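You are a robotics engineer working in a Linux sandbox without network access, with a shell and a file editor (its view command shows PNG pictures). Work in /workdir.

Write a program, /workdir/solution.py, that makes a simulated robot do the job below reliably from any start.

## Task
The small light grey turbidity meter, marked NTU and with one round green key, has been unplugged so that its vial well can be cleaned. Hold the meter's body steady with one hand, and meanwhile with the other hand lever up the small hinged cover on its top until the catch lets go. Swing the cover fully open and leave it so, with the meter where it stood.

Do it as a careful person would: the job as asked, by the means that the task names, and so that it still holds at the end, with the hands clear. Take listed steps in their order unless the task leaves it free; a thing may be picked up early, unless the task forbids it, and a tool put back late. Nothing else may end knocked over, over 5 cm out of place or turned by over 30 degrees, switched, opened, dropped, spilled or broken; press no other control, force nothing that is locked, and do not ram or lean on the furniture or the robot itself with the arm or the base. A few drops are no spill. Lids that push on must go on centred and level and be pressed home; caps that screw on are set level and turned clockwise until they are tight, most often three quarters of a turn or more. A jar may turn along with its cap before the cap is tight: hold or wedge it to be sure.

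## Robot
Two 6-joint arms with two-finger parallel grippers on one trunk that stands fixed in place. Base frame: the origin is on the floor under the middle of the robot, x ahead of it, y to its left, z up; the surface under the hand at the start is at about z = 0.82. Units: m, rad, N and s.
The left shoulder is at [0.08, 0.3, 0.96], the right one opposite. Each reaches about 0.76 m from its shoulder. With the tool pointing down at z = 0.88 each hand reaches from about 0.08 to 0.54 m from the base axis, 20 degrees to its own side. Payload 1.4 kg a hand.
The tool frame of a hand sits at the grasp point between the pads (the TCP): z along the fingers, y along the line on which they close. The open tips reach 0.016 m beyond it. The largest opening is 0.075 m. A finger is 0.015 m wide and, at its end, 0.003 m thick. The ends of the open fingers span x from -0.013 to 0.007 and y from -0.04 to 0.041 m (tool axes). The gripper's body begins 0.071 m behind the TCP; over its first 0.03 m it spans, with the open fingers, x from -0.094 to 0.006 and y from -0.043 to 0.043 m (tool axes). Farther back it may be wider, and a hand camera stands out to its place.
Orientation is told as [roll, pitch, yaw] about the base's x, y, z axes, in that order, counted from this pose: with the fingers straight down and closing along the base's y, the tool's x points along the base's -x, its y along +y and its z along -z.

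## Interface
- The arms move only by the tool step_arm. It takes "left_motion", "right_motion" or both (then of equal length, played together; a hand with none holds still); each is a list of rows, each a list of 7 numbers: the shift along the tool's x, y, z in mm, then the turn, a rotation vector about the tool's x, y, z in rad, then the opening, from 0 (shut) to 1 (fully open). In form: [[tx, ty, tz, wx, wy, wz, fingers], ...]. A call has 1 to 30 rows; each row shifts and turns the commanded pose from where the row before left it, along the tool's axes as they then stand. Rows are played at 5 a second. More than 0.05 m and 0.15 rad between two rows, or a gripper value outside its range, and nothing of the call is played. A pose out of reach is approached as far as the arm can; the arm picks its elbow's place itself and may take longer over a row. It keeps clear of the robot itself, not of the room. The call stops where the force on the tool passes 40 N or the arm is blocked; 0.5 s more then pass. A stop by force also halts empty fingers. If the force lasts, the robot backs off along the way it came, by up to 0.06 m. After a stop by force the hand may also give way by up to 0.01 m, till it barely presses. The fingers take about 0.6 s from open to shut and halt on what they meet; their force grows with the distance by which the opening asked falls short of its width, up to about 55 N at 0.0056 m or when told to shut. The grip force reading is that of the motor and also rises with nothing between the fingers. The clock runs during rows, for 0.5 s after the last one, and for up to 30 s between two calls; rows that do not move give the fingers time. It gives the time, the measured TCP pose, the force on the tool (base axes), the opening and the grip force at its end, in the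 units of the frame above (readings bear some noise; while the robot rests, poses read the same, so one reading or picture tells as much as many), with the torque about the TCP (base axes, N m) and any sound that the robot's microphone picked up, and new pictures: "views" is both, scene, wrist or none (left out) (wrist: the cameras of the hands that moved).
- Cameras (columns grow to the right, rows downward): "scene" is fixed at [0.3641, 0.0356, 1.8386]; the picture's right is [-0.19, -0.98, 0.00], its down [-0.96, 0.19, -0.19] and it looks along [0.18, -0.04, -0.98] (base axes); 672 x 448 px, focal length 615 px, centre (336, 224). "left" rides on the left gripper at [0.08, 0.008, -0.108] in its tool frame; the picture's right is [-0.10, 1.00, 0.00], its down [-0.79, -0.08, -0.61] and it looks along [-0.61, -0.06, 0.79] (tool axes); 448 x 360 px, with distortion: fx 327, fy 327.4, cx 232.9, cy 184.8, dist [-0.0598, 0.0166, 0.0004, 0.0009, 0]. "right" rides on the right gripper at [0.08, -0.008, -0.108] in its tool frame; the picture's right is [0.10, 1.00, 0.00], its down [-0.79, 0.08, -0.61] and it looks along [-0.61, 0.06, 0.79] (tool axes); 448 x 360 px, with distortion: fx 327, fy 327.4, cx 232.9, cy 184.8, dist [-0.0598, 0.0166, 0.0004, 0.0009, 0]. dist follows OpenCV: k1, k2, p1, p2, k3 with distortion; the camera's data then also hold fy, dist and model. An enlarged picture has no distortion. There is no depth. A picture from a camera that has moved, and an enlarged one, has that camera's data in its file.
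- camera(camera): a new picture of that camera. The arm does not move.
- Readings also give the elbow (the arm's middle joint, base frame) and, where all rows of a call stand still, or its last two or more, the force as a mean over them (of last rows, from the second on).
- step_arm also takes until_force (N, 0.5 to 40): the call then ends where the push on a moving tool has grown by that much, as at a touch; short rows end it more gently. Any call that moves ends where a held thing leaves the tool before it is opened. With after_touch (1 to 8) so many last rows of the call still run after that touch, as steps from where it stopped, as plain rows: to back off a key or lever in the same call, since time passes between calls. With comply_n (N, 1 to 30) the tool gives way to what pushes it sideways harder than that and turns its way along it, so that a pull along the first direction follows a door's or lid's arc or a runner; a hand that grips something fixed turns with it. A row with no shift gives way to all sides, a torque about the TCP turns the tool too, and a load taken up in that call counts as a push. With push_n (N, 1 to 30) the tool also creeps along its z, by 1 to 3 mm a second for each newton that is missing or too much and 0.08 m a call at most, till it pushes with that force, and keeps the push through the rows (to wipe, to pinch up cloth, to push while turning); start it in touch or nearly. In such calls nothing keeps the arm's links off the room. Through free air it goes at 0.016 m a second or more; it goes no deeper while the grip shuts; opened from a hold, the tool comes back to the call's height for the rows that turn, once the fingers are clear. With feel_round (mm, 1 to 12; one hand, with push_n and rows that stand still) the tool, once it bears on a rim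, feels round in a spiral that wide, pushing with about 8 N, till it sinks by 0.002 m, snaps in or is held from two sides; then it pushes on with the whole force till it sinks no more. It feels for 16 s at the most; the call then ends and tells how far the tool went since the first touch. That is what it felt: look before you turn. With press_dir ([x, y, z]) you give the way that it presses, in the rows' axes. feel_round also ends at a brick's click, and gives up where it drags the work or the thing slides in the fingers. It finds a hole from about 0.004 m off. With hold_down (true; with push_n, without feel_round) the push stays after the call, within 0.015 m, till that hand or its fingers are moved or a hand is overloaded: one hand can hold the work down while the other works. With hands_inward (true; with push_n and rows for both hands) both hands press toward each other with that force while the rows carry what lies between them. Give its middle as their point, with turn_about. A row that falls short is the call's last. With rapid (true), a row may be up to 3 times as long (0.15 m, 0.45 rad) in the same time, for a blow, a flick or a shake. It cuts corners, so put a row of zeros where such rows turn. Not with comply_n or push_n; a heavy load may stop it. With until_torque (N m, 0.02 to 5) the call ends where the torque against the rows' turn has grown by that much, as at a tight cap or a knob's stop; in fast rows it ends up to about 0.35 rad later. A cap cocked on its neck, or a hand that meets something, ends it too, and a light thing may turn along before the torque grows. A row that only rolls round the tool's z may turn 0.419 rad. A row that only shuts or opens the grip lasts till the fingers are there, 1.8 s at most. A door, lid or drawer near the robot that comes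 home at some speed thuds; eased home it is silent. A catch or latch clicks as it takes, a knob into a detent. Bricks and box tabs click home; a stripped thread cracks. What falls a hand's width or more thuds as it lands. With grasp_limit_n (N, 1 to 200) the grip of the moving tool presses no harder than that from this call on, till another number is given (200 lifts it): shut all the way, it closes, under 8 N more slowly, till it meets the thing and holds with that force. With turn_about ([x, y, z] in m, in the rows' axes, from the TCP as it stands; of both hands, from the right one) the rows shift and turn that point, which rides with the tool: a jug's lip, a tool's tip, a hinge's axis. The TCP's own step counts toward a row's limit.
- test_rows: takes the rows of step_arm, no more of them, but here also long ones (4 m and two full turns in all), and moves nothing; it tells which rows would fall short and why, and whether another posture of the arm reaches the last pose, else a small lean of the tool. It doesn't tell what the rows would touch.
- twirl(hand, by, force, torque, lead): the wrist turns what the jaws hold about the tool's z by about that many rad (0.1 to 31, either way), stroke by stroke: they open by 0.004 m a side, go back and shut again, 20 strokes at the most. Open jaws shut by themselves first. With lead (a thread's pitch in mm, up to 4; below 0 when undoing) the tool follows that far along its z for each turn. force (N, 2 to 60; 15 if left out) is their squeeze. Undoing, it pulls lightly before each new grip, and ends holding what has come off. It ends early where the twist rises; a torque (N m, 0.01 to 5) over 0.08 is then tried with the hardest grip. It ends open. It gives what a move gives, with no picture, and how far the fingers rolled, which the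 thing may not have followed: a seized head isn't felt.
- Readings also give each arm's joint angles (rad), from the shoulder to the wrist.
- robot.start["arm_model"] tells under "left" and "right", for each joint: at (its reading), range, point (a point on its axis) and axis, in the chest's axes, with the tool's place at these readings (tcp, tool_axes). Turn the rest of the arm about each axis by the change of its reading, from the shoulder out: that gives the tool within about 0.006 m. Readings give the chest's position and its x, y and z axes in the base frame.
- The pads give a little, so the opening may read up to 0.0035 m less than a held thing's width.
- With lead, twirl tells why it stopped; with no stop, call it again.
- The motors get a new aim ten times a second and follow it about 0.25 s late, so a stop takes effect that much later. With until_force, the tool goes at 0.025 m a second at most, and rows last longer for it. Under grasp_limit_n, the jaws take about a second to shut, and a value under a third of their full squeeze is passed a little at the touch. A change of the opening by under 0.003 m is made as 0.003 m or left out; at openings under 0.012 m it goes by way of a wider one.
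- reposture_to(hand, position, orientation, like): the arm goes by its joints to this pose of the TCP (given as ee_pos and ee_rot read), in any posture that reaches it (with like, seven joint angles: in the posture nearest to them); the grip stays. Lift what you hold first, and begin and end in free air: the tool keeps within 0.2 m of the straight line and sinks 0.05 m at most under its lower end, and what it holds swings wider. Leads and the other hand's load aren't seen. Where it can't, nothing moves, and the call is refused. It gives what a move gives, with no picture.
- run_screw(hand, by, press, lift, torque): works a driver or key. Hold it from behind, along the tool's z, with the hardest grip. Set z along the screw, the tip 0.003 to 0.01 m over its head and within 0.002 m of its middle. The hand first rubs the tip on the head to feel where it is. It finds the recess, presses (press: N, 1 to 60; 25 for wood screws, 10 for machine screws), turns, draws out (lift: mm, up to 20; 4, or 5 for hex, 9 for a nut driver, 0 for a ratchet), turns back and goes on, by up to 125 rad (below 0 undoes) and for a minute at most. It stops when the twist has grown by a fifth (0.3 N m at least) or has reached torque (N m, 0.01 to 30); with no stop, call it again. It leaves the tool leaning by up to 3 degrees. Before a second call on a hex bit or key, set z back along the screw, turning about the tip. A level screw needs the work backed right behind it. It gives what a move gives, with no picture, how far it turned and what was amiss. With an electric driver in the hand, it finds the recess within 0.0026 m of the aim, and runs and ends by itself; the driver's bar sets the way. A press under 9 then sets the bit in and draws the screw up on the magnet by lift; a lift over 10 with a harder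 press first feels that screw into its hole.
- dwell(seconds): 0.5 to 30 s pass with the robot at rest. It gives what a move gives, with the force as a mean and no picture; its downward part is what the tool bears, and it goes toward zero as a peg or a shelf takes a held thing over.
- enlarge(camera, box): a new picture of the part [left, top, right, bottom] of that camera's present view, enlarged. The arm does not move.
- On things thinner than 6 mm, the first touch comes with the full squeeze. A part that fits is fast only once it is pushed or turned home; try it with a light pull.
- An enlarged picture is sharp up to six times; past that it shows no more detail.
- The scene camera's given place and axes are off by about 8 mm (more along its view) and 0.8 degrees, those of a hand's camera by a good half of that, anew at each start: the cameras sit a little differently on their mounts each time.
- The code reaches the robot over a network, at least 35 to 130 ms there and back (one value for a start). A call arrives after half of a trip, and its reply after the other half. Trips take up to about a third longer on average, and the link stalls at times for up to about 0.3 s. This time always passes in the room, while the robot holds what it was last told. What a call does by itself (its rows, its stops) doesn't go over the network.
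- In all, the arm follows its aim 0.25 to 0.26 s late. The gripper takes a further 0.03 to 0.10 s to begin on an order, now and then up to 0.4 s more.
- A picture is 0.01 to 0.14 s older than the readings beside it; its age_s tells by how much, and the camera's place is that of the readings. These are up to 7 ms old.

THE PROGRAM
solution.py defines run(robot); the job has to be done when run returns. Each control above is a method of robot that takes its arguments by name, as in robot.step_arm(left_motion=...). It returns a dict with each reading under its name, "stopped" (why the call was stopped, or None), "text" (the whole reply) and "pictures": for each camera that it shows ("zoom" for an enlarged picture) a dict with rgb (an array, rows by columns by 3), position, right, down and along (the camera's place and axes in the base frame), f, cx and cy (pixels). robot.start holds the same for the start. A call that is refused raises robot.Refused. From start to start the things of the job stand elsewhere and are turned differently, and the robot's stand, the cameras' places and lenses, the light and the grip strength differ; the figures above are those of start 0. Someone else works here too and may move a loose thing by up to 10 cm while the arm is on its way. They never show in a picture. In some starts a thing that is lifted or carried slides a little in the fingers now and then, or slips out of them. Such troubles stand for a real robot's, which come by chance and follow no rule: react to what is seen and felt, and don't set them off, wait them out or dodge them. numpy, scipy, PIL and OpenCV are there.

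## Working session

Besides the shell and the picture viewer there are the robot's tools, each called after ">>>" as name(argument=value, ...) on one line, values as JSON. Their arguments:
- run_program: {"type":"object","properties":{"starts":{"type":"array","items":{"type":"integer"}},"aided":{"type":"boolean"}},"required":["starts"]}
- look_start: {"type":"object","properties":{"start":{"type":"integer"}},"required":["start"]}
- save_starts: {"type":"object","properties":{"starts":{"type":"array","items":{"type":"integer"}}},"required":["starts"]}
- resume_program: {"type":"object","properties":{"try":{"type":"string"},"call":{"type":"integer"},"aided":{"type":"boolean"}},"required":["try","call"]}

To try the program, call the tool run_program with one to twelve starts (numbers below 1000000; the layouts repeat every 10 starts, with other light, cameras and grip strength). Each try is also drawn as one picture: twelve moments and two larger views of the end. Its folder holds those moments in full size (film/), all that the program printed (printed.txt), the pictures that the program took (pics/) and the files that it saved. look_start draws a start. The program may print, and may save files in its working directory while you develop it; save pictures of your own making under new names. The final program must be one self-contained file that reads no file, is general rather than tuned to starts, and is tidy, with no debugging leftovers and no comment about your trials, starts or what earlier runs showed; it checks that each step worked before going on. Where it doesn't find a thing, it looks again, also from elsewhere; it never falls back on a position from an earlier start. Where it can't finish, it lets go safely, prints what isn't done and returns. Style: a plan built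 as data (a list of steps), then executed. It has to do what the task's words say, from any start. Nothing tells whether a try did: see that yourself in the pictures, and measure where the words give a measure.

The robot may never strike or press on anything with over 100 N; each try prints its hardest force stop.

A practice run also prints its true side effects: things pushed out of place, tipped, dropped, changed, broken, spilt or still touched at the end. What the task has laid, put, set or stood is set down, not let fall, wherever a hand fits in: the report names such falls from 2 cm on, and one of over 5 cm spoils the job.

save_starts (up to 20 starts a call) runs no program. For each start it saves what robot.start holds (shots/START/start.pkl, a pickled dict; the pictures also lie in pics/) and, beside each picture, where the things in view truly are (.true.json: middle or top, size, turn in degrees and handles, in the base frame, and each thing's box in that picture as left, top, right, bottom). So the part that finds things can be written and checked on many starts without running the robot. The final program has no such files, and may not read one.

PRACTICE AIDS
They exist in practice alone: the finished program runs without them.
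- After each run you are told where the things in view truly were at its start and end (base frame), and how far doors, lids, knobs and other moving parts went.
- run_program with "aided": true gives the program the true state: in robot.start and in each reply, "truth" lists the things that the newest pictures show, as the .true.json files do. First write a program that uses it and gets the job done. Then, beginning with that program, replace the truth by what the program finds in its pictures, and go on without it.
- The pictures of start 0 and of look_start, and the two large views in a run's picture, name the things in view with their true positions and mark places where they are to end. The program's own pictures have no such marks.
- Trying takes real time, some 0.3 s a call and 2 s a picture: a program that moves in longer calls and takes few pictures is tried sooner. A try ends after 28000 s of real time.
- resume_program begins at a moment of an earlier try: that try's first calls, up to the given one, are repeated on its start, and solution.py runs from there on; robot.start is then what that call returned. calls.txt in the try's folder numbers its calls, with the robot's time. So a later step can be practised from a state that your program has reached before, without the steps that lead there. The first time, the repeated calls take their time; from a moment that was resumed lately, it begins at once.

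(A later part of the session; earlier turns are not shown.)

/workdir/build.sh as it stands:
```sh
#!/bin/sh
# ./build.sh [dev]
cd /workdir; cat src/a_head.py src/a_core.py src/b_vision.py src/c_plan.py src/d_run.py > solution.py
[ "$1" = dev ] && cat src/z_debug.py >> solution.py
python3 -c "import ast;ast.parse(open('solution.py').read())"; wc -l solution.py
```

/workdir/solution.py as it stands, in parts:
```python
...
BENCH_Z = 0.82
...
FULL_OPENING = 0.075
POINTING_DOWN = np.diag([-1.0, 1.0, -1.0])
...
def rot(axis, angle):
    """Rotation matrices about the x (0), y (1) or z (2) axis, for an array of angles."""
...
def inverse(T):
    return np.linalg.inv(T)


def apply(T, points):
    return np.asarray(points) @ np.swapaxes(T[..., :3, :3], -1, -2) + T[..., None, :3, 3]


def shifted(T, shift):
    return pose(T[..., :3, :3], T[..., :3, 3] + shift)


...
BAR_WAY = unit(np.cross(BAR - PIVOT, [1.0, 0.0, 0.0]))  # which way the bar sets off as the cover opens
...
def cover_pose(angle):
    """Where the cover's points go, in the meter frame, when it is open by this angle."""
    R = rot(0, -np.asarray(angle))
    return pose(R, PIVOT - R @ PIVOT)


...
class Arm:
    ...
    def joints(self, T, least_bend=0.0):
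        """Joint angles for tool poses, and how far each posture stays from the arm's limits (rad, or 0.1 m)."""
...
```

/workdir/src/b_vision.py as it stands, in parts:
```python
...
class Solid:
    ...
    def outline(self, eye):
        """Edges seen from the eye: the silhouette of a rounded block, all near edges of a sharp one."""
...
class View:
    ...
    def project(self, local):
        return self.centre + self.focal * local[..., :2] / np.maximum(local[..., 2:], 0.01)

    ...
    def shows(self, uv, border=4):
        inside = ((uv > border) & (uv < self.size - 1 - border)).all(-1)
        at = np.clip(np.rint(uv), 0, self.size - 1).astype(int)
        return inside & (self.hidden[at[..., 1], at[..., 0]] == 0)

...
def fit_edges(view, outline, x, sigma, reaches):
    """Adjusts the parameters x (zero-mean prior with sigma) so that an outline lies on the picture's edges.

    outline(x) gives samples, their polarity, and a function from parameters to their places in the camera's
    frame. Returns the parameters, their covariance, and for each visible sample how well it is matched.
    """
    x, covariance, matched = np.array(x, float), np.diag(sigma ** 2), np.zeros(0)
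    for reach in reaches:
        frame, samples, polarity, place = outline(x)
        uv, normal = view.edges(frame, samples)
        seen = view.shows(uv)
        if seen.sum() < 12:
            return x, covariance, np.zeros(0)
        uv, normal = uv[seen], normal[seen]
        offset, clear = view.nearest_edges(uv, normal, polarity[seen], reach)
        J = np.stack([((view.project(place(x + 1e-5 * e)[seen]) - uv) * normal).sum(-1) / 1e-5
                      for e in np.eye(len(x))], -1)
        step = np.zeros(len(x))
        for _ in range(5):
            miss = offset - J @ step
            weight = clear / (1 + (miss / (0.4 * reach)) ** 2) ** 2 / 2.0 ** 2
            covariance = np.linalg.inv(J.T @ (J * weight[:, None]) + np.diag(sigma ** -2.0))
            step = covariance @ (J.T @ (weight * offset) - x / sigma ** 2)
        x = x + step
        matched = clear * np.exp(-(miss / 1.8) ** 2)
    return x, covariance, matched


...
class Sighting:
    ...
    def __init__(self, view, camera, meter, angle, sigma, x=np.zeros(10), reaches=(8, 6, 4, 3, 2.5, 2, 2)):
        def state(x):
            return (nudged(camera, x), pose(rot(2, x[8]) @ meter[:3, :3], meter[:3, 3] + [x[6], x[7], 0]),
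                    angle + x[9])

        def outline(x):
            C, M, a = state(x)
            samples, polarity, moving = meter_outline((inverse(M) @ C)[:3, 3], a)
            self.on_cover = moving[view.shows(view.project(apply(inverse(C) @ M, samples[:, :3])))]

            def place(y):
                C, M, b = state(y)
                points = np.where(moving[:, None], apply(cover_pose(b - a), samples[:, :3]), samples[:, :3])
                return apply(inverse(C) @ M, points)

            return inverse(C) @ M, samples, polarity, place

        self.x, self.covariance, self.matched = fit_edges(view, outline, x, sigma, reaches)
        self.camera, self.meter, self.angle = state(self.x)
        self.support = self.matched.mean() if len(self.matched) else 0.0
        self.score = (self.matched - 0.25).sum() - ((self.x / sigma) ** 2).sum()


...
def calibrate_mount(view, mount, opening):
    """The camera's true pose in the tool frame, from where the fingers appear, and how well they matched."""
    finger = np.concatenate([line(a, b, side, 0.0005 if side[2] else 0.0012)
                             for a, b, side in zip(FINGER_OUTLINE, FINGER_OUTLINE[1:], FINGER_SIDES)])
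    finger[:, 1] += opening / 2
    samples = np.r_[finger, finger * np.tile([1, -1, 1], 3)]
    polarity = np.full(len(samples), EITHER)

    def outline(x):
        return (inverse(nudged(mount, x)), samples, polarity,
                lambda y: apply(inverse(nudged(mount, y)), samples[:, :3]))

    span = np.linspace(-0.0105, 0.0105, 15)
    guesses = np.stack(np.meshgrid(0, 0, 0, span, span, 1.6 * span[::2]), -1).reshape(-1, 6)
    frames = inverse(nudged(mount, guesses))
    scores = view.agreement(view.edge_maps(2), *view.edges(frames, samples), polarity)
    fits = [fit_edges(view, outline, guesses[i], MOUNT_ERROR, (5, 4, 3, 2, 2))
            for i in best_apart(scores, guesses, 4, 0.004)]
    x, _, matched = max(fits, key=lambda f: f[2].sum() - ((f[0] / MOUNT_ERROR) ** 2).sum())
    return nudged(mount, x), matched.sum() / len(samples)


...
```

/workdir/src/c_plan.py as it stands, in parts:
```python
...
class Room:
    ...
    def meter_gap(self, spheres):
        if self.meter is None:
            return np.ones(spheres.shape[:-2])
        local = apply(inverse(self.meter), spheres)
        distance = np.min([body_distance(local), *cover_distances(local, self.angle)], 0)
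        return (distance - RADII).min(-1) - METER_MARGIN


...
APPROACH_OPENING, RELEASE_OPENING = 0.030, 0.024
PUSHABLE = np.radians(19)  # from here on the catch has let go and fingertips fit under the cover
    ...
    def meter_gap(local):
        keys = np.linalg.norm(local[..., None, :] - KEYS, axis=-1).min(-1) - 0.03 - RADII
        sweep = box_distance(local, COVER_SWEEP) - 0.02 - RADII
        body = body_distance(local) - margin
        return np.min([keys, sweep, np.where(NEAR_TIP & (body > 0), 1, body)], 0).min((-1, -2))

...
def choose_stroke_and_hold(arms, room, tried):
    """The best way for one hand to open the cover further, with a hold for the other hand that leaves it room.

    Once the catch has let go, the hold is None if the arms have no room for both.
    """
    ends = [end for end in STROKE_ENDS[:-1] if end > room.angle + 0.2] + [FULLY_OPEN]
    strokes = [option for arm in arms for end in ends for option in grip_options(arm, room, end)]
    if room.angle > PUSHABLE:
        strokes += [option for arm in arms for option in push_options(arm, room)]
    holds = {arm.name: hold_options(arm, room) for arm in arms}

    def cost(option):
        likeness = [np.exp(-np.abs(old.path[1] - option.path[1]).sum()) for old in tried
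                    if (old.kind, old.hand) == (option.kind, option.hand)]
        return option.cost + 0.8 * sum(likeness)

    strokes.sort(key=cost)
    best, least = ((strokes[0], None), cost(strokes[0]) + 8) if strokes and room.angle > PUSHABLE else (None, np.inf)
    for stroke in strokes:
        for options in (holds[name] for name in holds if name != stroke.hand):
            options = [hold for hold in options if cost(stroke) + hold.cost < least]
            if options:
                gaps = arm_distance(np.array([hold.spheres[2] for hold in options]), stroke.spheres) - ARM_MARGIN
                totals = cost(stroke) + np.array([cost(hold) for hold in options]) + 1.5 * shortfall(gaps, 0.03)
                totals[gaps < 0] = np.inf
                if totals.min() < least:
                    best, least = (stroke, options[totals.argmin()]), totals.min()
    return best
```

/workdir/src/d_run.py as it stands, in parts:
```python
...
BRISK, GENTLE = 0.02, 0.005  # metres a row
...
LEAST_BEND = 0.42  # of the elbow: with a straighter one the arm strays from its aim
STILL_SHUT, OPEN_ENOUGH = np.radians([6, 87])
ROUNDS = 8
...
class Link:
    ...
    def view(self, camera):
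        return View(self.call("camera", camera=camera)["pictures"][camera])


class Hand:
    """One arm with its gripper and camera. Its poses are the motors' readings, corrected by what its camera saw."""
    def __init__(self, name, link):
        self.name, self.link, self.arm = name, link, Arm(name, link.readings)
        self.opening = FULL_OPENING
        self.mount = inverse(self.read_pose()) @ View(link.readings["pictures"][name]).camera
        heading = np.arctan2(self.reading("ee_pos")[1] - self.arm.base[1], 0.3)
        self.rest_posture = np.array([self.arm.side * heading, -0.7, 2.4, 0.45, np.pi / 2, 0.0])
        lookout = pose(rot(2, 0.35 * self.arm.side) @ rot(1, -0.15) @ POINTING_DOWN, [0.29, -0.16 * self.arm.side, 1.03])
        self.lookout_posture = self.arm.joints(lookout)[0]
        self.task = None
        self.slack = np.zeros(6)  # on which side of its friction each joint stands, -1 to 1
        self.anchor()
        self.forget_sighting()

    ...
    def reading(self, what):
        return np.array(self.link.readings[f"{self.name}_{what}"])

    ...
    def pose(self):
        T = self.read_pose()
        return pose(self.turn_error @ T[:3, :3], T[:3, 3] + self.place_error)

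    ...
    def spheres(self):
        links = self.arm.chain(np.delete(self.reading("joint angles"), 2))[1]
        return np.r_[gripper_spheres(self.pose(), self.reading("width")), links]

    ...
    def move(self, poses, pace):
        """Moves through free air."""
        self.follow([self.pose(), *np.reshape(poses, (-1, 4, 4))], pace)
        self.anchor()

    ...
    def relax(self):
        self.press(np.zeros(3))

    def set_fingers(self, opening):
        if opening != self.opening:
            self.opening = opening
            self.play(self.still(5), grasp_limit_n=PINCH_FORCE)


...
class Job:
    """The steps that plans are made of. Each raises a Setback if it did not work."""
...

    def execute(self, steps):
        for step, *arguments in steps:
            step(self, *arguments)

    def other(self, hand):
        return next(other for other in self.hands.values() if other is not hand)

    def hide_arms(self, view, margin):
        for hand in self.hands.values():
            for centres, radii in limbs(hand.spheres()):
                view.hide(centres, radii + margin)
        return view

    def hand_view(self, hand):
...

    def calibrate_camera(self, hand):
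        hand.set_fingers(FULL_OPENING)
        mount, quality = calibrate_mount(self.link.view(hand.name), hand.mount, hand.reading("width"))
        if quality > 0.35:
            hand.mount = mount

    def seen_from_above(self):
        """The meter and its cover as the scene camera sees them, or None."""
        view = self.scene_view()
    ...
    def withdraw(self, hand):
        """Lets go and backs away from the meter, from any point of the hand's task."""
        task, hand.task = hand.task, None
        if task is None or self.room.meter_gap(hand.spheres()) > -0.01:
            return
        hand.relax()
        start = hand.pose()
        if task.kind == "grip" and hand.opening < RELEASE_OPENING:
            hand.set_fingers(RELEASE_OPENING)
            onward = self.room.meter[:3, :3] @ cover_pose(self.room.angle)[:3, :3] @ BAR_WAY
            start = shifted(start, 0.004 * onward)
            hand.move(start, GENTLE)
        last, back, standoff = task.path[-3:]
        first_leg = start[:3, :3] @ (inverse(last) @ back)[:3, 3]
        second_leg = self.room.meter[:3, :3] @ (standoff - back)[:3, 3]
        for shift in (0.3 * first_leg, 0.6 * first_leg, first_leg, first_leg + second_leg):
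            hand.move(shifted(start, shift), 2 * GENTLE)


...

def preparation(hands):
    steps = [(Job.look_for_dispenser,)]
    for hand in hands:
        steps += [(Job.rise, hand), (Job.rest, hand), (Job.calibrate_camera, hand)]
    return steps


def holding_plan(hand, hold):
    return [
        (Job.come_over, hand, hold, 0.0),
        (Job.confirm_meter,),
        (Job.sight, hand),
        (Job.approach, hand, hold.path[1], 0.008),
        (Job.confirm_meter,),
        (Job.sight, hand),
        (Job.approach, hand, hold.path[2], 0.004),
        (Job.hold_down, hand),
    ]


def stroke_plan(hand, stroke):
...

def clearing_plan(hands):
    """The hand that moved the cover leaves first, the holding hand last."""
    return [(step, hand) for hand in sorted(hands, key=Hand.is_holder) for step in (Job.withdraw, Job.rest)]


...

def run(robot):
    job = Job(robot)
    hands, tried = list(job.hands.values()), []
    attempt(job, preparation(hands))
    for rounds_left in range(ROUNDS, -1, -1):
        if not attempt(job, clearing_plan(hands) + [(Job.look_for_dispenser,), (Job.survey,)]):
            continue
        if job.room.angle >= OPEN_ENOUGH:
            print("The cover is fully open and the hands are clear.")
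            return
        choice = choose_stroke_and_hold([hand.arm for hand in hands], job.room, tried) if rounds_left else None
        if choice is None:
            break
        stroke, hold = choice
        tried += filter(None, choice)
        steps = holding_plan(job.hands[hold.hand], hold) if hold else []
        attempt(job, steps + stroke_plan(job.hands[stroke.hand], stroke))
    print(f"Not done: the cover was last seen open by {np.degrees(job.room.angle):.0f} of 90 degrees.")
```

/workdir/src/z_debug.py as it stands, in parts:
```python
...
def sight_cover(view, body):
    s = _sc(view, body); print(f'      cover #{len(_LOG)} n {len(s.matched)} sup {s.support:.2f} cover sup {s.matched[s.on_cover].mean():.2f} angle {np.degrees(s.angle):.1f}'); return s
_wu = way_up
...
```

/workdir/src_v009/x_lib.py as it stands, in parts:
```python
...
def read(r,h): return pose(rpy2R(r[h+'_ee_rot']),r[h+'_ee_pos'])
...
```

```bash
cd /workdir && cp -r src src_v017 && python - <<'E'
def sub(path, pairs):
    s = open(path).read()
    for a, b in pairs:
        assert s.count(a) == 1, (path, a, s.count(a))
        s = s.replace(a, b)
    open(path, 'w').write(s)

sub('src/b_vision.py', [
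('''            self.on_cover = moving[view.shows(view.project(apply(inverse(C) @ M, samples[:, :3])))]
''', ''),
('self.x, self.covariance, self.matched = fit_edges', 'self.x, self.matched = fit_edges'),
('''    outline(x) gives samples, their polarity, and a function from parameters to their places in the camera's
    frame. Returns the parameters, their covariance, and for each visible sample how well it is matched.
''', '''    outline(x) gives the samples' frame as the camera sees it, the samples, their polarity, and a function from
    parameters to their places in the camera's frame. Returns the parameters and how well each visible sample fits.
'''),
('x, covariance, matched = np.array(x, float), np.diag(sigma ** 2), np.zeros(0)', 'x, matched = np.array(x, float), np.zeros(0)'),
('return x, covariance, np.zeros(0)', 'return x, np.zeros(0)'),
('''            covariance = np.linalg.inv(J.T @ (J * weight[:, None]) + np.diag(sigma ** -2.0))
            step = covariance @ (J.T @ (weight * offset) - x / sigma ** 2)
''', '''            step = np.linalg.solve(J.T @ (J * weight[:, None]) + np.diag(sigma ** -2.0),
                                   J.T @ (weight * offset) - x / sigma ** 2)
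'''),
('return x, covariance, matched', 'return x, matched'),
('x, _, matched = max(fits, key=lambda f: f[2].sum()', 'x, matched = max(fits, key=lambda f: f[1].sum()'),
])
sub('src/z_debug.py', [(' cover sup {s.matched[s.on_cover].mean():.2f}', '')])
sub('src/d_run.py', [
('np.radians([6, 87])', 'np.radians([6, 88])'),
('''        lookout = pose(rot(2, 0.35 * self.arm.side) @ rot(1, -0.15) @ POINTING_DOWN, [0.29, -0.16 * self.arm.side, 1.03])
        self.lookout_posture = self.arm.joints(lookout)[0]
''', '''        inward = rot(2, 0.35 * self.arm.side) @ rot(1, -0.15) @ POINTING_DOWN
        self.lookout_posture = self.arm.joints(pose(inward, [0.29, -0.16 * self.arm.side, BENCH_Z + 0.21]))[0]
        self.calibrated = False
'''),
('''    def calibrate_camera(self, hand):
        hand.set_fingers(FULL_OPENING)
        mount, quality = calibrate_mount(self.link.view(hand.name), hand.mount, hand.reading("width"))
        if quality > 0.35:
            hand.mount = mount
''', '''    def calibrate_camera(self, hand):
        """Measures once how a hand's camera sits; until that has worked, its given place is used."""
        if not hand.calibrated:
            hand.set_fingers(FULL_OPENING)
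            mount, quality = calibrate_mount(self.link.view(hand.name), hand.mount, hand.reading("width"))
            if quality > 0.35:
                hand.mount, hand.calibrated = mount, True
'''),
('''        task, hand.task = hand.task, None
        if task is None or self.room.meter_gap(hand.spheres()) > -0.01:
            return
        hand.relax()
        start = hand.pose()
        if task.kind == "grip" and hand.opening < RELEASE_OPENING:
            hand.set_fingers(RELEASE_OPENING)
            onward = self.room.meter[:3, :3] @ cover_pose(self.room.angle)[:3, :3] @ BAR_WAY
            start = shifted(start, 0.004 * onward)
            hand.move(start, GENTLE)
        last, back, standoff = task.path[-3:]
        first_leg = start[:3, :3] @ (inverse(last) @ back)[:3, 3]
        second_leg = self.room.meter[:3, :3] @ (standoff - back)[:3, 3]
        for shift in (0.3 * first_leg, 0.6 * first_leg, first_leg, first_leg + second_leg):
            hand.move(shifted(start, shift), 2 * GENTLE)
''', '''        if hand.task is not None and self.room.meter_gap(hand.spheres()) < -0.01:
            hand.relax()
            start = hand.pose()
            if hand.task.kind == "grip" and hand.opening < RELEASE_OPENING:
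                hand.set_fingers(RELEASE_OPENING)
                onward = self.room.meter[:3, :3] @ cover_pose(self.room.angle)[:3, :3] @ BAR_WAY
                start = shifted(start, 0.004 * onward)
                hand.move(start, GENTLE)
            last, back, standoff = hand.task.path[-3:]
            first_leg = start[:3, :3] @ (inverse(last) @ back)[:3, 3]
            second_leg = self.room.meter[:3, :3] @ (standoff - back)[:3, 3]
            for shift in (0.3 * first_leg, 0.6 * first_leg, first_leg, first_leg + second_leg):
                hand.move(shifted(start, shift), 2 * GENTLE)
        hand.task = None
'''),
])
s = open('src/d_run.py').read()
a = s.index('def preparation(hands):'); b = s.index('def holding_plan')
s = s[:a] + '''def rising_plan(hand):
    return [
        (Job.look_for_dispenser,),
        (Job.rise, hand),
        (Job.rest, hand),
    ]


def clearing_plan(hand):
    return [
        (Job.withdraw, hand),
        (Job.rest, hand),
    ]


def looking_plan(hands):
    return [
        *((Job.calibrate_camera, hand) for hand in hands),
        (Job.look_for_dispenser,),
        (Job.survey,),
    ]


''' + s[b:]
a = s.index('def clearing_plan(hands):')
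s = s[:a] + '''def run(robot):
    job = Job(robot)
    hands, tried = list(job.hands.values()), []
    for hand in hands:
        job.attempt(rising_plan(hand))
    for rounds_left in range(ROUNDS, -1, -1):
        cleared = [job.attempt(clearing_plan(hand)) for hand in sorted(hands, key=Hand.is_holder)]
        if not (all(cleared) and job.attempt(looking_plan(hands))):
            continue
        if job.room.angle >= OPEN_ENOUGH:
            print("The cover is fully open and the hands are clear.")
            return
        if not rounds_left:
            break
        stroke, hold = choose_stroke_and_hold([hand.arm for hand in hands], job.room, tried)
        if stroke is None:
            print("The arms cannot reach the meter's body and its cover together.")
            break
        tried += filter(None, (stroke, hold))
        steps = holding_plan(job.hands[hold.hand], hold) if hold else []
        job.attempt(steps + stroke_plan(job.hands[stroke.hand], stroke))
    if job.room.meter is None:
        print("Not done: the meter has not been found, so its cover has not been opened.")
    else:
        print(f"Not done: the cover is open by about {np.degrees(job.room.angle):.0f} of 90 degrees"
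              f"{'' if all(cleared) else ', and the hands are not clear'}.")
'''
s = s.replace('''    def execute(self, steps):
        for step, *arguments in steps:
            step(self, *arguments)
''', '''    def execute(self, steps):
        for step, *arguments in steps:
            step(self, *arguments)

    def attempt(self, steps):
        """Executes a plan and tells whether all of it worked."""
        try:
            self.execute(steps)
        except Setback as setback:
            print(f"Setback: {setback}.")
            return False
        return True
''')
open('src/d_run.py', 'w').write(s)
sub('src/c_plan.py', [
('''    Once the catch has let go, the hold is None if the arms have no room for both.
''', '''    Once the catch has let go, the hold is None if the arms have no room for both. With no way at all, both are None.
'''),
('''    best, least = ((strokes[0], None), cost(strokes[0]) + 8) if strokes and room.angle > PUSHABLE else (None, np.inf)
''', '''    best, least = (None, None), np.inf
    if strokes and room.angle > PUSHABLE:
        best, least = (strokes[0], None), cost(strokes[0]) + 8
'''),
])
E
./build.sh; awk 'length>120{print FILENAME": "FNR": "length}' solution.py; python -m pyflakes solution.py 2>&1 | head; python - <<'E'
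import re,collections
s=open('/workdir/solution.py').read()
c=collections.Counter(re.findall(r'[A-Za-z_]\w+',re.sub(r'""".*?"""|#.*?$','',s,flags=re.S|re.M)))
print([k for k,v in c.items() if v==1 and (k.isupper() or re.search(r'def '+k+r'\b|self\.'+k+r'\b',s))])
E
cat tcov.py
```

```text
1379 solution.py
python3.13: No module named pyflakes
['CV_32FC1', 'INTER_CUBIC', 'BORDER_REPLICATE', 'MORPH_ELLIPSE', 'INTER_LINEAR', 'MORPH_TOPHAT', 'run']
import os; os.environ['OMP_NUM_THREADS']='1'; os.environ['OPENBLAS_NUM_THREADS']='1'
from tplan import *
from multiprocessing import Pool
def case(k,extra):
    rng=np.random.default_rng(k)
    i=int(rng.integers(10));s,arms,room=mkroom(i)
    while True:
        p=np.array([rng.uniform(.46,.63),room.dispenser[1,3]+rng.uniform(.225,.35),.82])
        if extra:
            a=rng.uniform(0,7);p[:2]+=rng.uniform(.04,.1)*np.array([np.cos(a),np.sin(a)])
        M=pose(rot(2,rng.uniform(0,2*np.pi)),p)
        if box_distance(apply(inverse(M),[room.dispenser[:3,3]]),FOOTPRINT)[0]>.085: break
    room.meter=M;return i,arms,room
def one(a):
    k,extra=a;i,arms,room=case(k,extra);t=time.time();out=[];cost=0
    for _ in range(4):
        r=choose_stroke_and_hold(arms,room,[])
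        if r is None: out.append('NONE');break
        out.append(f'{r[0].kind[0]}{r[0].hand[0]}{np.degrees(r[0].end):.0f}({r[0].cost:.1f},{r[1].cost if r[1] else -1:.1f})')
        if r[0].end>=FULLY_OPEN: break
        room.angle=r[0].end-np.radians(4)
    return k,i,room.meter[:2,3].round(3),round(yaw(room.meter)),out,time.time()-t
if __name__=='__main__':
    extra=int(sys.argv[1]);ks=range(int(sys.argv[2]),int(sys.argv[3])) if sys.argv[2]!='k' else map(int,sys.argv[3:])
    with Pool(2) as P: R=P.map(one,[(k,extra) for k in ks],1)
    pickle.dump(R,open(f'cov{extra}.pkl','wb'))
    bad=[r for r in R if 'NONE' in r[4]]
    for r in (R if sys.argv[2]=='k' else bad): print(*r[:5])
    print(len(bad),'of',len(R),'fail; single',sum(len(r[4])==1 and r[4][0]!='NONE' for r in R),'mean t',np.mean([r[5] for r in R]))
```

```bash
cd /workdir && sed -i "s/if r is None: out.append('NONE')/if r[0] is None: out.append('NONE')/" tcov.py && cat > src/f_noise.py <<'E'

# fault: random costs
_rng = np.random.default_rng()
_bo = best_options
def best_options(kind, arm, room, paths, end, cost, opening, meter_gap, count):
    opts = _bo(kind, arm, room, paths, end, cost, opening, meter_gap, count)
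    keep = [o for o in opts if _rng.random() < (0.08 if kind == 'hold' else 0.15)] or opts[-1:]
    return [o._replace(cost=0.25 * o.cost + _rng.uniform(0, 1.0)) for o in keep]
E
./build.sh dev && cat src/f_noise.py >> solution.py
```

```text
1464 solution.py
```

>>> run_program(starts=[50,51,53,54,57,58])

```text
start 50: the program ran to its end; ended at 134 s after 69 calls; force stops 0; side effects: none; picture: runs/018_start50/film.png
truly, at the start (base frame, m): turbidity meter middle [0.599, -0.018, 0.862], turned -10.0 degrees; turbidity meter lid middle [0.609, 0.038, 0.933], turned to -0.0 degrees (shut 0.0, open 90.0); cuvette middle [0.33, 0.273, 0.849], turned -84.0 degrees; cuvette middle [0.33, 0.247, 0.849], turned -113.0 degrees; cuvette middle [0.33, 0.22, 0.849], turned -113.0 degrees; cuvette rack middle [0.33, 0.22, 0.831], turned -90.0 degrees; cuvette middle [0.33, 0.194, 0.849], turned -89.0 degrees; bottle-top dispenser middle [0.536, -0.26, 0.97], turned -90.0 degrees; spectrophotometer wavelength dial middle [0.518, 0.425, 0.953], turned to 0.0 degrees (shut 0.0, open 270.0); spectrophotometer power key middle [0.597, 0.4, 0.97], slid to -0.0 (shut 0.0, open 0.002); turbidity meter power key middle [0.543, -0.102, 0.874], slid to -0.0 (shut 0.0, open 0.002); turbidity meter read key middle [0.622, -0.116, 0.874], slid to -0.0 (shut 0.0, open 0.002); bottle-top dispenser plunger middle [0.57, -0.26, 1.165], slid to -0.0 (shut 0.0, open 0.035); bench centrifuge middle [0.606, -0.6, 0.93], turned -90.0 degrees; spectrophotometer middle [0.635, 0.58, 0.905], turned -90.0 degrees; turbidity meter cord middle [0.721, 0.037, 0.847]
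truly, at the end (base frame, m): turbidity meter middle [0.599, -0.018, 0.862], turned -10.0 degrees; turbidity meter lid middle [0.621, 0.101, 0.949], turned to 90.0 degrees (shut 0.0, open 90.0); cuvette middle [0.33, 0.273, 0.849], turned -84.0 degrees; cuvette middle [0.33, 0.247, 0.849], turned -113.0 degrees; cuvette middle [0.33, 0.22, 0.849], turned -113.0 degrees; cuvette middle [0.33, 0.194, 0.849], turned -89.0 degrees; cuvette rack middle [0.33, 0.22, 0.831], turned -90.0 degrees; spectrophotometer wavelength dial middle [0.518, 0.425, 0.953], turned to 0.0 degrees (shut 0.0, open 270.0); bottle-top dispenser volume dial middle [0.57, -0.298, 1.063], turned to 90.0 degrees (shut 0.0, open 180.0); bottle-top dispenser middle [0.536, -0.26, 0.97], turned -90.0 degrees; bottle-top dispenser plunger middle [0.57, -0.26, 1.165], slid to -0.0 (shut 0.0, open 0.035); spectrophotometer power key middle [0.597, 0.4, 0.97], slid to -0.0 (shut 0.0, open 0.002); turbidity meter power key middle [0.543, -0.102, 0.874], slid to -0.0 (shut 0.0, open 0.002); turbidity meter read key middle [0.622, -0.116, 0.874], slid to -0.0 (shut 0.0, open 0.002); bench centrifuge middle [0.606, -0.6, 0.93], turned -90.0 degrees; spectrophotometer middle [0.635, 0.58, 0.905], turned -90.0 degrees
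truly, parts that move: turbidity meter lid turns from 0 (shut) to 90 (open) degrees: -0 at the start, -0 to 90 on the way, 90 at the end; spectrophotometer wavelength dial turns from 0 (shut) to 270 (open) degrees: 0 at the start, 0 to 0 on the way, 0 at the end; spectrophotometer power key slides from 0 (shut) to 2 (open) mm: -0 at the start, -0 to -0 on the way, -0 at the end; turbidity meter power key slides from 0 (shut) to 2 (open) mm: -0 at the start, -0 to -0 on the way, -0 at the end; turbidity meter read key slides from 0 (shut) to 2 (open) mm: -0 at the start, -0 to -0 on the way, -0 at the end; bottle-top dispenser plunger slides from 0 (shut) to 35 (open) mm: -0 at the start, -0 to -0 on the way, -0 at the end; spectrophotometer read key slides from 0 (shut) to 2 (open) mm: -0 at the start, -0 to -0 on the way, -0 at the end; bottle-top dispenser volume dial turns from 0 (shut) to 180 (open) degrees: 90 at the start, 90 to 90 on the way, 90 at the end
The cover is fully open and the hands are clear.

start 51: the program ran to its end; ended at 215 s after 112 calls; force stops 0; side effects: none; picture: runs/018_start51/film.png
truly, at the start (base frame, m): turbidity meter middle [0.536, -0.005, 0.862], turned -87.0 degrees; turbidity meter lid middle [0.593, -0.003, 0.933], turned to -0.0 degrees (shut 0.0, open 90.0); cuvette middle [0.33, 0.273, 0.849], turned -84.0 degrees; cuvette middle [0.33, 0.247, 0.849], turned -113.0 degrees; extraction flask middle [0.31, -0.36, 0.873], turned -90.0 degrees; cuvette middle [0.33, 0.22, 0.849], turned -113.0 degrees; cuvette rack middle [0.33, 0.22, 0.831], turned -90.0 degrees; bottle-top dispenser middle [0.536, -0.26, 0.97], turned -90.0 degrees; turbidity meter read key middle [0.445, -0.05, 0.874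], slid to -0.0 (shut 0.0, open 0.002); turbidity meter power key middle [0.441, 0.03, 0.874], slid to -0.0 (shut 0.0, open 0.002); bench centrifuge speed dial middle [0.415, -0.615, 0.977], turned to 0.0 degrees (shut 0.0, open 270.0); bottle-top dispenser plunger middle [0.57, -0.26, 1.165], slid to -0.0 (shut 0.0, open 0.035); bench centrifuge middle [0.606, -0.6, 0.93], turned -90.0 degrees; spectrophotometer middle [0.635, 0.58, 0.905], turned -90.0 degrees; bench centrifuge stop key middle [0.411, -0.68, 0.955], slid to -0.0 (shut 0.0, open 0.002); turbidity meter cord middle [0.718, -0.096, 0.835]
truly, at the end (base frame, m): turbidity meter middle [0.536, -0.005, 0.862], turned -87.0 degrees; turbidity meter lid middle [0.657, 0.0, 0.949], turned to 90.0 degrees (shut 0.0, open 90.0); extraction flask middle [0.31, -0.36, 0.873], turned -90.0 degrees; bottle-top dispenser middle [0.536, -0.26, 0.97], turned -90.0 degrees; bottle-top dispenser plunger middle [0.57, -0.26, 1.165], slid to -0.0 (shut 0.0, open 0.035); turbidity meter read key middle [0.445, -0.049, 0.874], slid to -0.0 (shut 0.0, open 0.002); bench centrifuge speed dial middle [0.415, -0.615, 0.977], turned to 0.0 degrees (shut 0.0, open 270.0); turbidity meter power key middle [0.442, 0.03, 0.874], slid to -0.0 (shut 0.0, open 0.002); bench centrifuge stop key middle [0.411, -0.68, 0.955], slid to -0.0 (shut 0.0, open 0.002); bench centrifuge start key middle [0.433, -0.68, 0.984], slid to -0.0 (shut 0.0, open 0.002); bench centrifuge middle [0.606, -0.6, 0.93], turned -90.0 degrees; bench centrifuge lid middle [0.649, -0.6, 1.054], turned to -0.0 degrees (shut 0.0, open 88.0); spectrophotometer middle [0.635, 0.58, 0.905], turned -90.0 degrees
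truly, parts that move: turbidity meter lid turns from 0 (shut) to 90 (open) degrees: -0 at the start, -0 to 90 on the way, 90 at the end; turbidity meter read key slides from 0 (shut) to 2 (open) mm: -0 at the start, -0 to -0 on the way, -0 at the end; turbidity meter power key slides from 0 (shut) to 2 (open) mm: -0 at the start, -0 to -0 on the way, -0 at the end; bench centrifuge speed dial turns from 0 (shut) to 270 (open) degrees: 0 at the start, 0 to 0 on the way, 0 at the end; bottle-top dispenser plunger slides from 0 (shut) to 35 (open) mm: -0 at the start, -0 to -0 on the way, -0 at the end; bench centrifuge stop key slides from 0 (shut) to 2 (open) mm: -0 at the start, -0 to -0 on the way, -0 at the end; bench centrifuge start key slides from 0 (shut) to 2 (open) mm: -0 at the start, -0 to -0 on the way, -0 at the end; bench centrifuge lid turns from 0 (shut) to 88 (open) degrees: -0 at the start, -0 to -0 on the way, -0 at the end
The cover is fully open and the hands are clear.

start 53: the program ran to its end; ended at 132 s after 67 calls; force stops 0; side effects: none; picture: runs/018_start53/film.png
truly, at the start (base frame, m): turbidity meter middle [0.503, 0.051, 0.862], turned 23.0 degrees; turbidity meter lid middle [0.481, 0.103, 0.933], turned to -0.0 degrees (shut 0.0, open 90.0); cuvette middle [0.33, 0.297, 0.849], turned -113.0 degrees; cuvette middle [0.33, 0.323, 0.849], turned -84.0 degrees; cuvette middle [0.33, 0.27, 0.849], turned -113.0 degrees; cuvette rack middle [0.33, 0.27, 0.831], turned -90.0 degrees; extraction flask middle [0.31, -0.31, 0.873], turned -90.0 degrees; cuvette middle [0.33, 0.244, 0.849], turned -89.0 degrees; turbidity meter plug middle [0.5, 0.228, 0.85], turned 17.0 degrees; bottle-top dispenser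 middle [0.536, -0.21, 0.97], turned -90.0 degrees; turbidity meter cord middle [0.522, 0.146, 0.851]; spectrophotometer wavelength dial middle [0.518, 0.475, 0.953], turned to 0.0 degrees (shut 0.0, open 270.0); centrifuge cupboard left drawer middle [0.441, -0.35, 0.67], slid to 0.0 (shut 0.0, open 0.39); spectrophotometer power key middle [0.597, 0.45, 0.97], slid to -0.0 (shut 0.0, open 0.002); turbidity meter power key middle [0.503, -0.05, 0.874], slid to -0.0 (shut 0.0, open 0.002); bench centrifuge middle [0.606, -0.55, 0.93], turned -90.0 degrees
truly, at the end (base frame, m): turbidity meter middle [0.503, 0.051, 0.862], turned 23.0 degrees; turbidity meter lid middle [0.455, 0.162, 0.949], turned to 90.0 degrees (shut 0.0, open 90.0); extraction flask middle [0.31, -0.31, 0.873], turned -90.0 degrees; cuvette middle [0.33, 0.27, 0.849], turned -113.0 degrees; cuvette middle [0.33, 0.244, 0.849], turned -89.0 degrees; cuvette rack middle [0.33, 0.27, 0.831], turned -90.0 degrees; bottle-top dispenser volume dial middle [0.57, -0.248, 1.063], turned to 90.0 degrees (shut 0.0, open 180.0); turbidity meter plug middle [0.502, 0.227, 0.853], turned 19.0 degrees; spectrophotometer wavelength dial middle [0.518, 0.475, 0.953], turned to 0.0 degrees (shut 0.0, open 270.0); bottle-top dispenser middle [0.536, -0.21, 0.97], turned -90.0 degrees; turbidity meter cord middle [0.523, 0.145, 0.851]; spectrophotometer power key middle [0.597, 0.45, 0.97], slid to -0.0 (shut 0.0, open 0.002); turbidity meter power key middle [0.503, -0.05, 0.874], slid to -0.0 (shut 0.0, open 0.002); centrifuge cupboard left drawer middle [0.441, -0.35, 0.67], slid to 0.0 (shut 0.0, open 0.39); bench centrifuge middle [0.606, -0.55, 0.93], turned -90.0 degrees; turbidity meter read key middle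 [0.577, -0.018, 0.874], slid to -0.0 (shut 0.0, open 0.002)
truly, parts that move: turbidity meter lid turns from 0 (shut) to 90 (open) degrees: -0 at the start, -0 to 90 on the way, 90 at the end; spectrophotometer wavelength dial turns from 0 (shut) to 270 (open) degrees: 0 at the start, 0 to 0 on the way, 0 at the end; centrifuge cupboard left drawer slides from 0 (shut) to 390 (open) mm: 0 at the start, 0 to 0 on the way, 0 at the end; spectrophotometer power key slides from 0 (shut) to 2 (open) mm: -0 at the start, -0 to -0 on the way, -0 at the end; turbidity meter power key slides from 0 (shut) to 2 (open) mm: -0 at the start, -0 to -0 on the way, -0 at the end; turbidity meter read key slides from 0 (shut) to 2 (open) mm: -0 at the start, -0 to -0 on the way, -0 at the end; photometry cupboard right drawer slides from 0 (shut) to 390 (open) mm: 0 at the start, 0 to 0 on the way, 0 at the end; bottle-top dispenser volume dial turns from 0 (shut) to 180 (open) degrees: 90 at the start, 90 to 90 on the way, 90 at the end
The cover is fully open and the hands are clear.

start 54: the program ran to its end; ended at 135 s after 70 calls; force stops 0; side effects: none; picture: runs/018_start54/film.png
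truly, at the start (base frame, m): turbidity meter middle [0.535, 0.152, 0.862], turned 147.0 degrees; turbidity meter lid middle [0.504, 0.104, 0.933], turned to -0.0 degrees (shut 0.0, open 90.0); cuvette middle [0.33, 0.294, 0.849], turned -89.0 degrees; cuvette middle [0.33, 0.32, 0.849], turned -113.0 degrees; cuvette rack middle [0.33, 0.32, 0.831], turned -90.0 degrees; extraction flask middle [0.31, -0.26, 0.873], turned -90.0 degrees; turbidity meter read key middle [0.552, 0.252, 0.874], slid to -0.0 (shut 0.0, open 0.002); bottle-top dispenser middle [0.536, -0.16, 0.97], turned -90.0 degrees; turbidity meter power key middle [0.619, 0.208, 0.874], slid to -0.0 (shut 0.0, open 0.002); bottle-top dispenser volume dial middle [0.57, -0.198, 1.063], turned to 90.0 degrees (shut 0.0, open 180.0); spectrophotometer wavelength dial middle [0.518, 0.525, 0.953], turned to 0.0 degrees (shut 0.0, open 270.0); spectrophotometer power key middle [0.597, 0.5, 0.97], slid to -0.0 (shut 0.0, open 0.002); turbidity meter cord middle [0.562, 0.039, 0.835]; turbidity meter plug middle [0.645, -0.007, 0.842], turned -15.0 degrees; bottle-top dispenser plunger middle [0.57, -0.16, 1.165], slid to -0.0 (shut 0.0, open 0.035); bench centrifuge middle [0.606, -0.5, 0.93], turned -90.0 degrees
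truly, at the end (base frame, m): turbidity meter middle [0.535, 0.152, 0.862], turned 147.0 degrees; turbidity meter lid middle [0.469, 0.051, 0.949], turned to 90.0 degrees (shut 0.0, open 90.0); extraction flask middle [0.31, -0.26, 0.873], turned -90.0 degrees; cuvette rack middle [0.33, 0.32, 0.831], turned -90.0 degrees; bottle-top dispenser volume dial middle [0.57, -0.198, 1.063], turned to 90.0 degrees (shut 0.0, open 180.0); turbidity meter read key middle [0.552, 0.252, 0.874], slid to -0.0 (shut 0.0, open 0.002); bottle-top dispenser middle [0.536, -0.16, 0.97], turned -90.0 degrees; bottle-top dispenser plunger middle [0.57, -0.16, 1.165], slid to -0.0 (shut 0.0, open 0.035); spectrophotometer wavelength dial middle [0.518, 0.525, 0.953], turned to 0.0 degrees (shut 0.0, open 270.0); turbidity meter power key middle [0.619, 0.208, 0.874], slid to -0.0 (shut 0.0, open 0.002); spectrophotometer power key middle [0.597, 0.5, 0.97], slid to -0.0 (shut 0.0, open 0.002); turbidity meter cord middle [0.562, 0.039, 0.835]; bench centrifuge middle [0.606, -0.5, 0.93], turned -90.0 degrees; bench centrifuge lid middle [0.649, -0.5, 1.054], turned to -0.0 degrees (shut 0.0, open 88.0); turbidity meter plug middle [0.645, -0.007, 0.842], turned -15.0 degrees
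truly, parts that move: turbidity meter lid turns from 0 (shut) to 90 (open) degrees: -0 at the start, -0 to 90 on the way, 90 at the end; turbidity meter read key slides from 0 (shut) to 2 (open) mm: -0 at the start, -0 to -0 on the way, -0 at the end; turbidity meter power key slides from 0 (shut) to 2 (open) mm: -0 at the start, -0 to -0 on the way, -0 at the end; bottle-top dispenser volume dial turns from 0 (shut) to 180 (open) degrees: 90 at the start, 90 to 90 on the way, 90 at the end; spectrophotometer wavelength dial turns from 0 (shut) to 270 (open) degrees: 0 at the start, 0 to 0 on the way, 0 at the end; spectrophotometer power key slides from 0 (shut) to 2 (open) mm: -0 at the start, -0 to -0 on the way, -0 at the end; bottle-top dispenser plunger slides from 0 (shut) to 35 (open) mm: -0 at the start, -0 to -0 on the way, -0 at the end; bench centrifuge lid turns from 0 (shut) to 88 (open) degrees: -0 at the start, -0 to -0 on the way, -0 at the end
The cover is fully open and the hands are clear.

start 57: the program ran to its end; ended at 216 s after 119 calls; force stops 0; side effects: none; picture: runs/018_start57/film.png
truly, at the start (base frame, m): turbidity meter middle [0.572, 0.044, 0.862], turned 74.0 degrees; turbidity meter lid middle [0.517, 0.06, 0.933], turned to -0.0 degrees (shut 0.0, open 90.0); cuvette middle [0.33, 0.273, 0.849], turned -84.0 degrees; cuvette middle [0.33, 0.247, 0.849], turned -113.0 degrees; extraction flask middle [0.31, -0.36, 0.873], turned -90.0 degrees; cuvette middle [0.33, 0.22, 0.849], turned -113.0 degrees; cuvette rack middle [0.33, 0.22, 0.831], turned -90.0 degrees; cuvette middle [0.33, 0.194, 0.849], turned -89.0 degrees; turbidity meter plug middle [0.397, 0.156, 0.841], turned 32.0 degrees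; bottle-top dispenser middle [0.539, -0.258, 0.97], turned -91.0 degrees; turbidity meter cord middle [0.48, 0.125, 0.837]; bottle-top dispenser plunger middle [0.573, -0.259, 1.165], slid to -0.0 (shut 0.0, open 0.035); bench centrifuge middle [0.606, -0.6, 0.93], turned -90.0 degrees; turbidity meter read key middle [0.672, 0.056, 0.874], slid to -0.0 (shut 0.0, open 0.002); spectrophotometer middle [0.635, 0.58, 0.905], turned -90.0 degrees; turbidity meter power key middle [0.65, -0.021, 0.874], slid to -0.0 (shut 0.0, open 0.002)
truly, at the end (base frame, m): turbidity meter middle [0.572, 0.043, 0.862], turned 74.0 degrees; turbidity meter lid middle [0.455, 0.077, 0.949], turned to 90.0 degrees (shut 0.0, open 90.0); cuvette middle [0.33, 0.273, 0.849], turned -84.0 degrees; extraction flask middle [0.31, -0.36, 0.873], turned -90.0 degrees; cuvette middle [0.33, 0.247, 0.849], turned -113.0 degrees; cuvette middle [0.33, 0.22, 0.849], turned -113.0 degrees; cuvette middle [0.33, 0.194, 0.849], turned -89.0 degrees; cuvette rack middle [0.33, 0.22, 0.831], turned -90.0 degrees; turbidity meter plug middle [0.397, 0.156, 0.841], turned 32.0 degrees; bottle-top dispenser middle [0.539, -0.258, 0.97], turned -91.0 degrees; bottle-top dispenser plunger middle [0.573, -0.259, 1.165], slid to -0.0 (shut 0.0, open 0.035); turbidity meter cord middle [0.48, 0.125, 0.837]; bench centrifuge middle [0.606, -0.6, 0.93], turned -90.0 degrees; spectrophotometer middle [0.635, 0.58, 0.905], turned -90.0 degrees; bench centrifuge lid middle [0.649, -0.6, 1.054], turned to -0.0 degrees (shut 0.0, open 88.0)
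truly, parts that move: turbidity meter lid turns from 0 (shut) to 90 (open) degrees: -0 at the start, -0 to 90 on the way, 90 at the end; bottle-top dispenser plunger slides from 0 (shut) to 35 (open) mm: -0 at the start, -0 to -0 on the way, -0 at the end; turbidity meter read key slides from 0 (shut) to 2 (open) mm: -0 at the start, -0 to -0 on the way, -0 at the end; turbidity meter power key slides from 0 (shut) to 2 (open) mm: -0 at the start, -0 to -0 on the way, -0 at the end; spectrophotometer wavelength dial turns from 0 (shut) to 270 (open) degrees: 0 at the start, 0 to 0 on the way, 0 at the end; spectrophotometer power key slides from 0 (shut) to 2 (open) mm: -0 at the start, -0 to -0 on the way, -0 at the end; spectrophotometer read key slides from 0 (shut) to 2 (open) mm: -0 at the start, -0 to -0 on the way, -0 at the end; bottle-top dispenser volume dial turns from 0 (shut) to 180 (open) degrees: 90 at the start, 90 to 90 on the way, 90 at the end
The cover is fully open and the hands are clear.

start 58: the program ran to its end; ended at 267 s after 139 calls; force stops 0; side effects: turbid plug tipped; picture: runs/018_start58/film.png
truly, at the start (base frame, m): turbidity meter middle [0.618, 0.143, 0.862], turned 146.0 degrees; turbidity meter lid middle [0.586, 0.096, 0.933], turned to -0.0 degrees (shut 0.0, open 90.0); cuvette middle [0.38, 0.294, 0.849], turned -89.0 degrees; cuvette middle [0.38, 0.32, 0.849], turned -113.0 degrees; extraction flask middle [0.36, -0.26, 0.873], turned -90.0 degrees; cuvette middle [0.38, 0.347, 0.849], turned -113.0 degrees; cuvette rack middle [0.38, 0.32, 0.831], turned -90.0 degrees; cuvette middle [0.38, 0.373, 0.849], turned -84.0 degrees; bottle-top dispenser middle [0.586, -0.16, 0.97],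 turned -90.0 degrees; turbidity meter read key middle [0.637, 0.242, 0.874], slid to -0.0 (shut 0.0, open 0.002); turbidity meter power key middle [0.703, 0.198, 0.874], slid to -0.0 (shut 0.0, open 0.002); spectrophotometer power key middle [0.647, 0.5, 0.97], slid to -0.0 (shut 0.0, open 0.002); bottle-top dispenser plunger middle [0.62, -0.16, 1.165], slid to -0.0 (shut 0.0, open 0.035); bench centrifuge middle [0.656, -0.5, 0.93], turned -90.0 degrees; turbidity meter cord middle [0.685, 0.023, 0.832]
truly, at the end (base frame, m): turbidity meter middle [0.618, 0.142, 0.862], turned 146.0 degrees; turbidity meter lid middle [0.549, 0.042, 0.949], turned to 90.0 degrees (shut 0.0, open 90.0); cuvette middle [0.38, 0.294, 0.849], turned -89.0 degrees; cuvette middle [0.38, 0.32, 0.849], turned -113.0 degrees; extraction flask middle [0.36, -0.26, 0.873], turned -90.0 degrees; cuvette middle [0.38, 0.347, 0.849], turned -113.0 degrees; cuvette middle [0.38, 0.373, 0.849], turned -84.0 degrees; cuvette rack middle [0.38, 0.32, 0.831], turned -90.0 degrees; bottle-top dispenser middle [0.586, -0.16, 0.97], turned -90.0 degrees; bottle-top dispenser plunger middle [0.62, -0.16, 1.165], slid to -0.0 (shut 0.0, open 0.035); turbidity meter read key middle [0.637, 0.241, 0.874], slid to -0.0 (shut 0.0, open 0.002); spectrophotometer power key middle [0.647, 0.5, 0.97], slid to -0.0 (shut 0.0, open 0.002); turbidity meter power key middle [0.703, 0.196, 0.874], slid to -0.0 (shut 0.0, open 0.002); bench centrifuge middle [0.656, -0.5, 0.93], turned -90.0 degrees
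truly, parts that move: turbidity meter lid turns from 0 (shut) to 90 (open) degrees: -0 at the start, -0 to 90 on the way, 90 at the end; turbidity meter read key slides from 0 (shut) to 2 (open) mm: -0 at the start, -0 to -0 on the way, -0 at the end; turbidity meter power key slides from 0 (shut) to 2 (open) mm: -0 at the start, -0 to -0 on the way, -0 at the end; spectrophotometer power key slides from 0 (shut) to 2 (open) mm: -0 at the start, -0 to -0 on the way, -0 at the end; bottle-top dispenser plunger slides from 0 (shut) to 35 (open) mm: -0 at the start, -0 to -0 on the way, -0 at the end; spectrophotometer wavelength dial turns from 0 (shut) to 270 (open) degrees: 0 at the start, 0 to 0 on the way, 0 at the end; bottle-top dispenser volume dial turns from 0 (shut) to 180 (open) degrees: 90 at the start, 90 to 90 on the way, 90 at the end
Setback: the left hand was stopped: stopped in row 12 (left hand): the arm was blocked (hand on something outside); the commanded pose is now the meas
The cover is fully open and the hands are clear.
```

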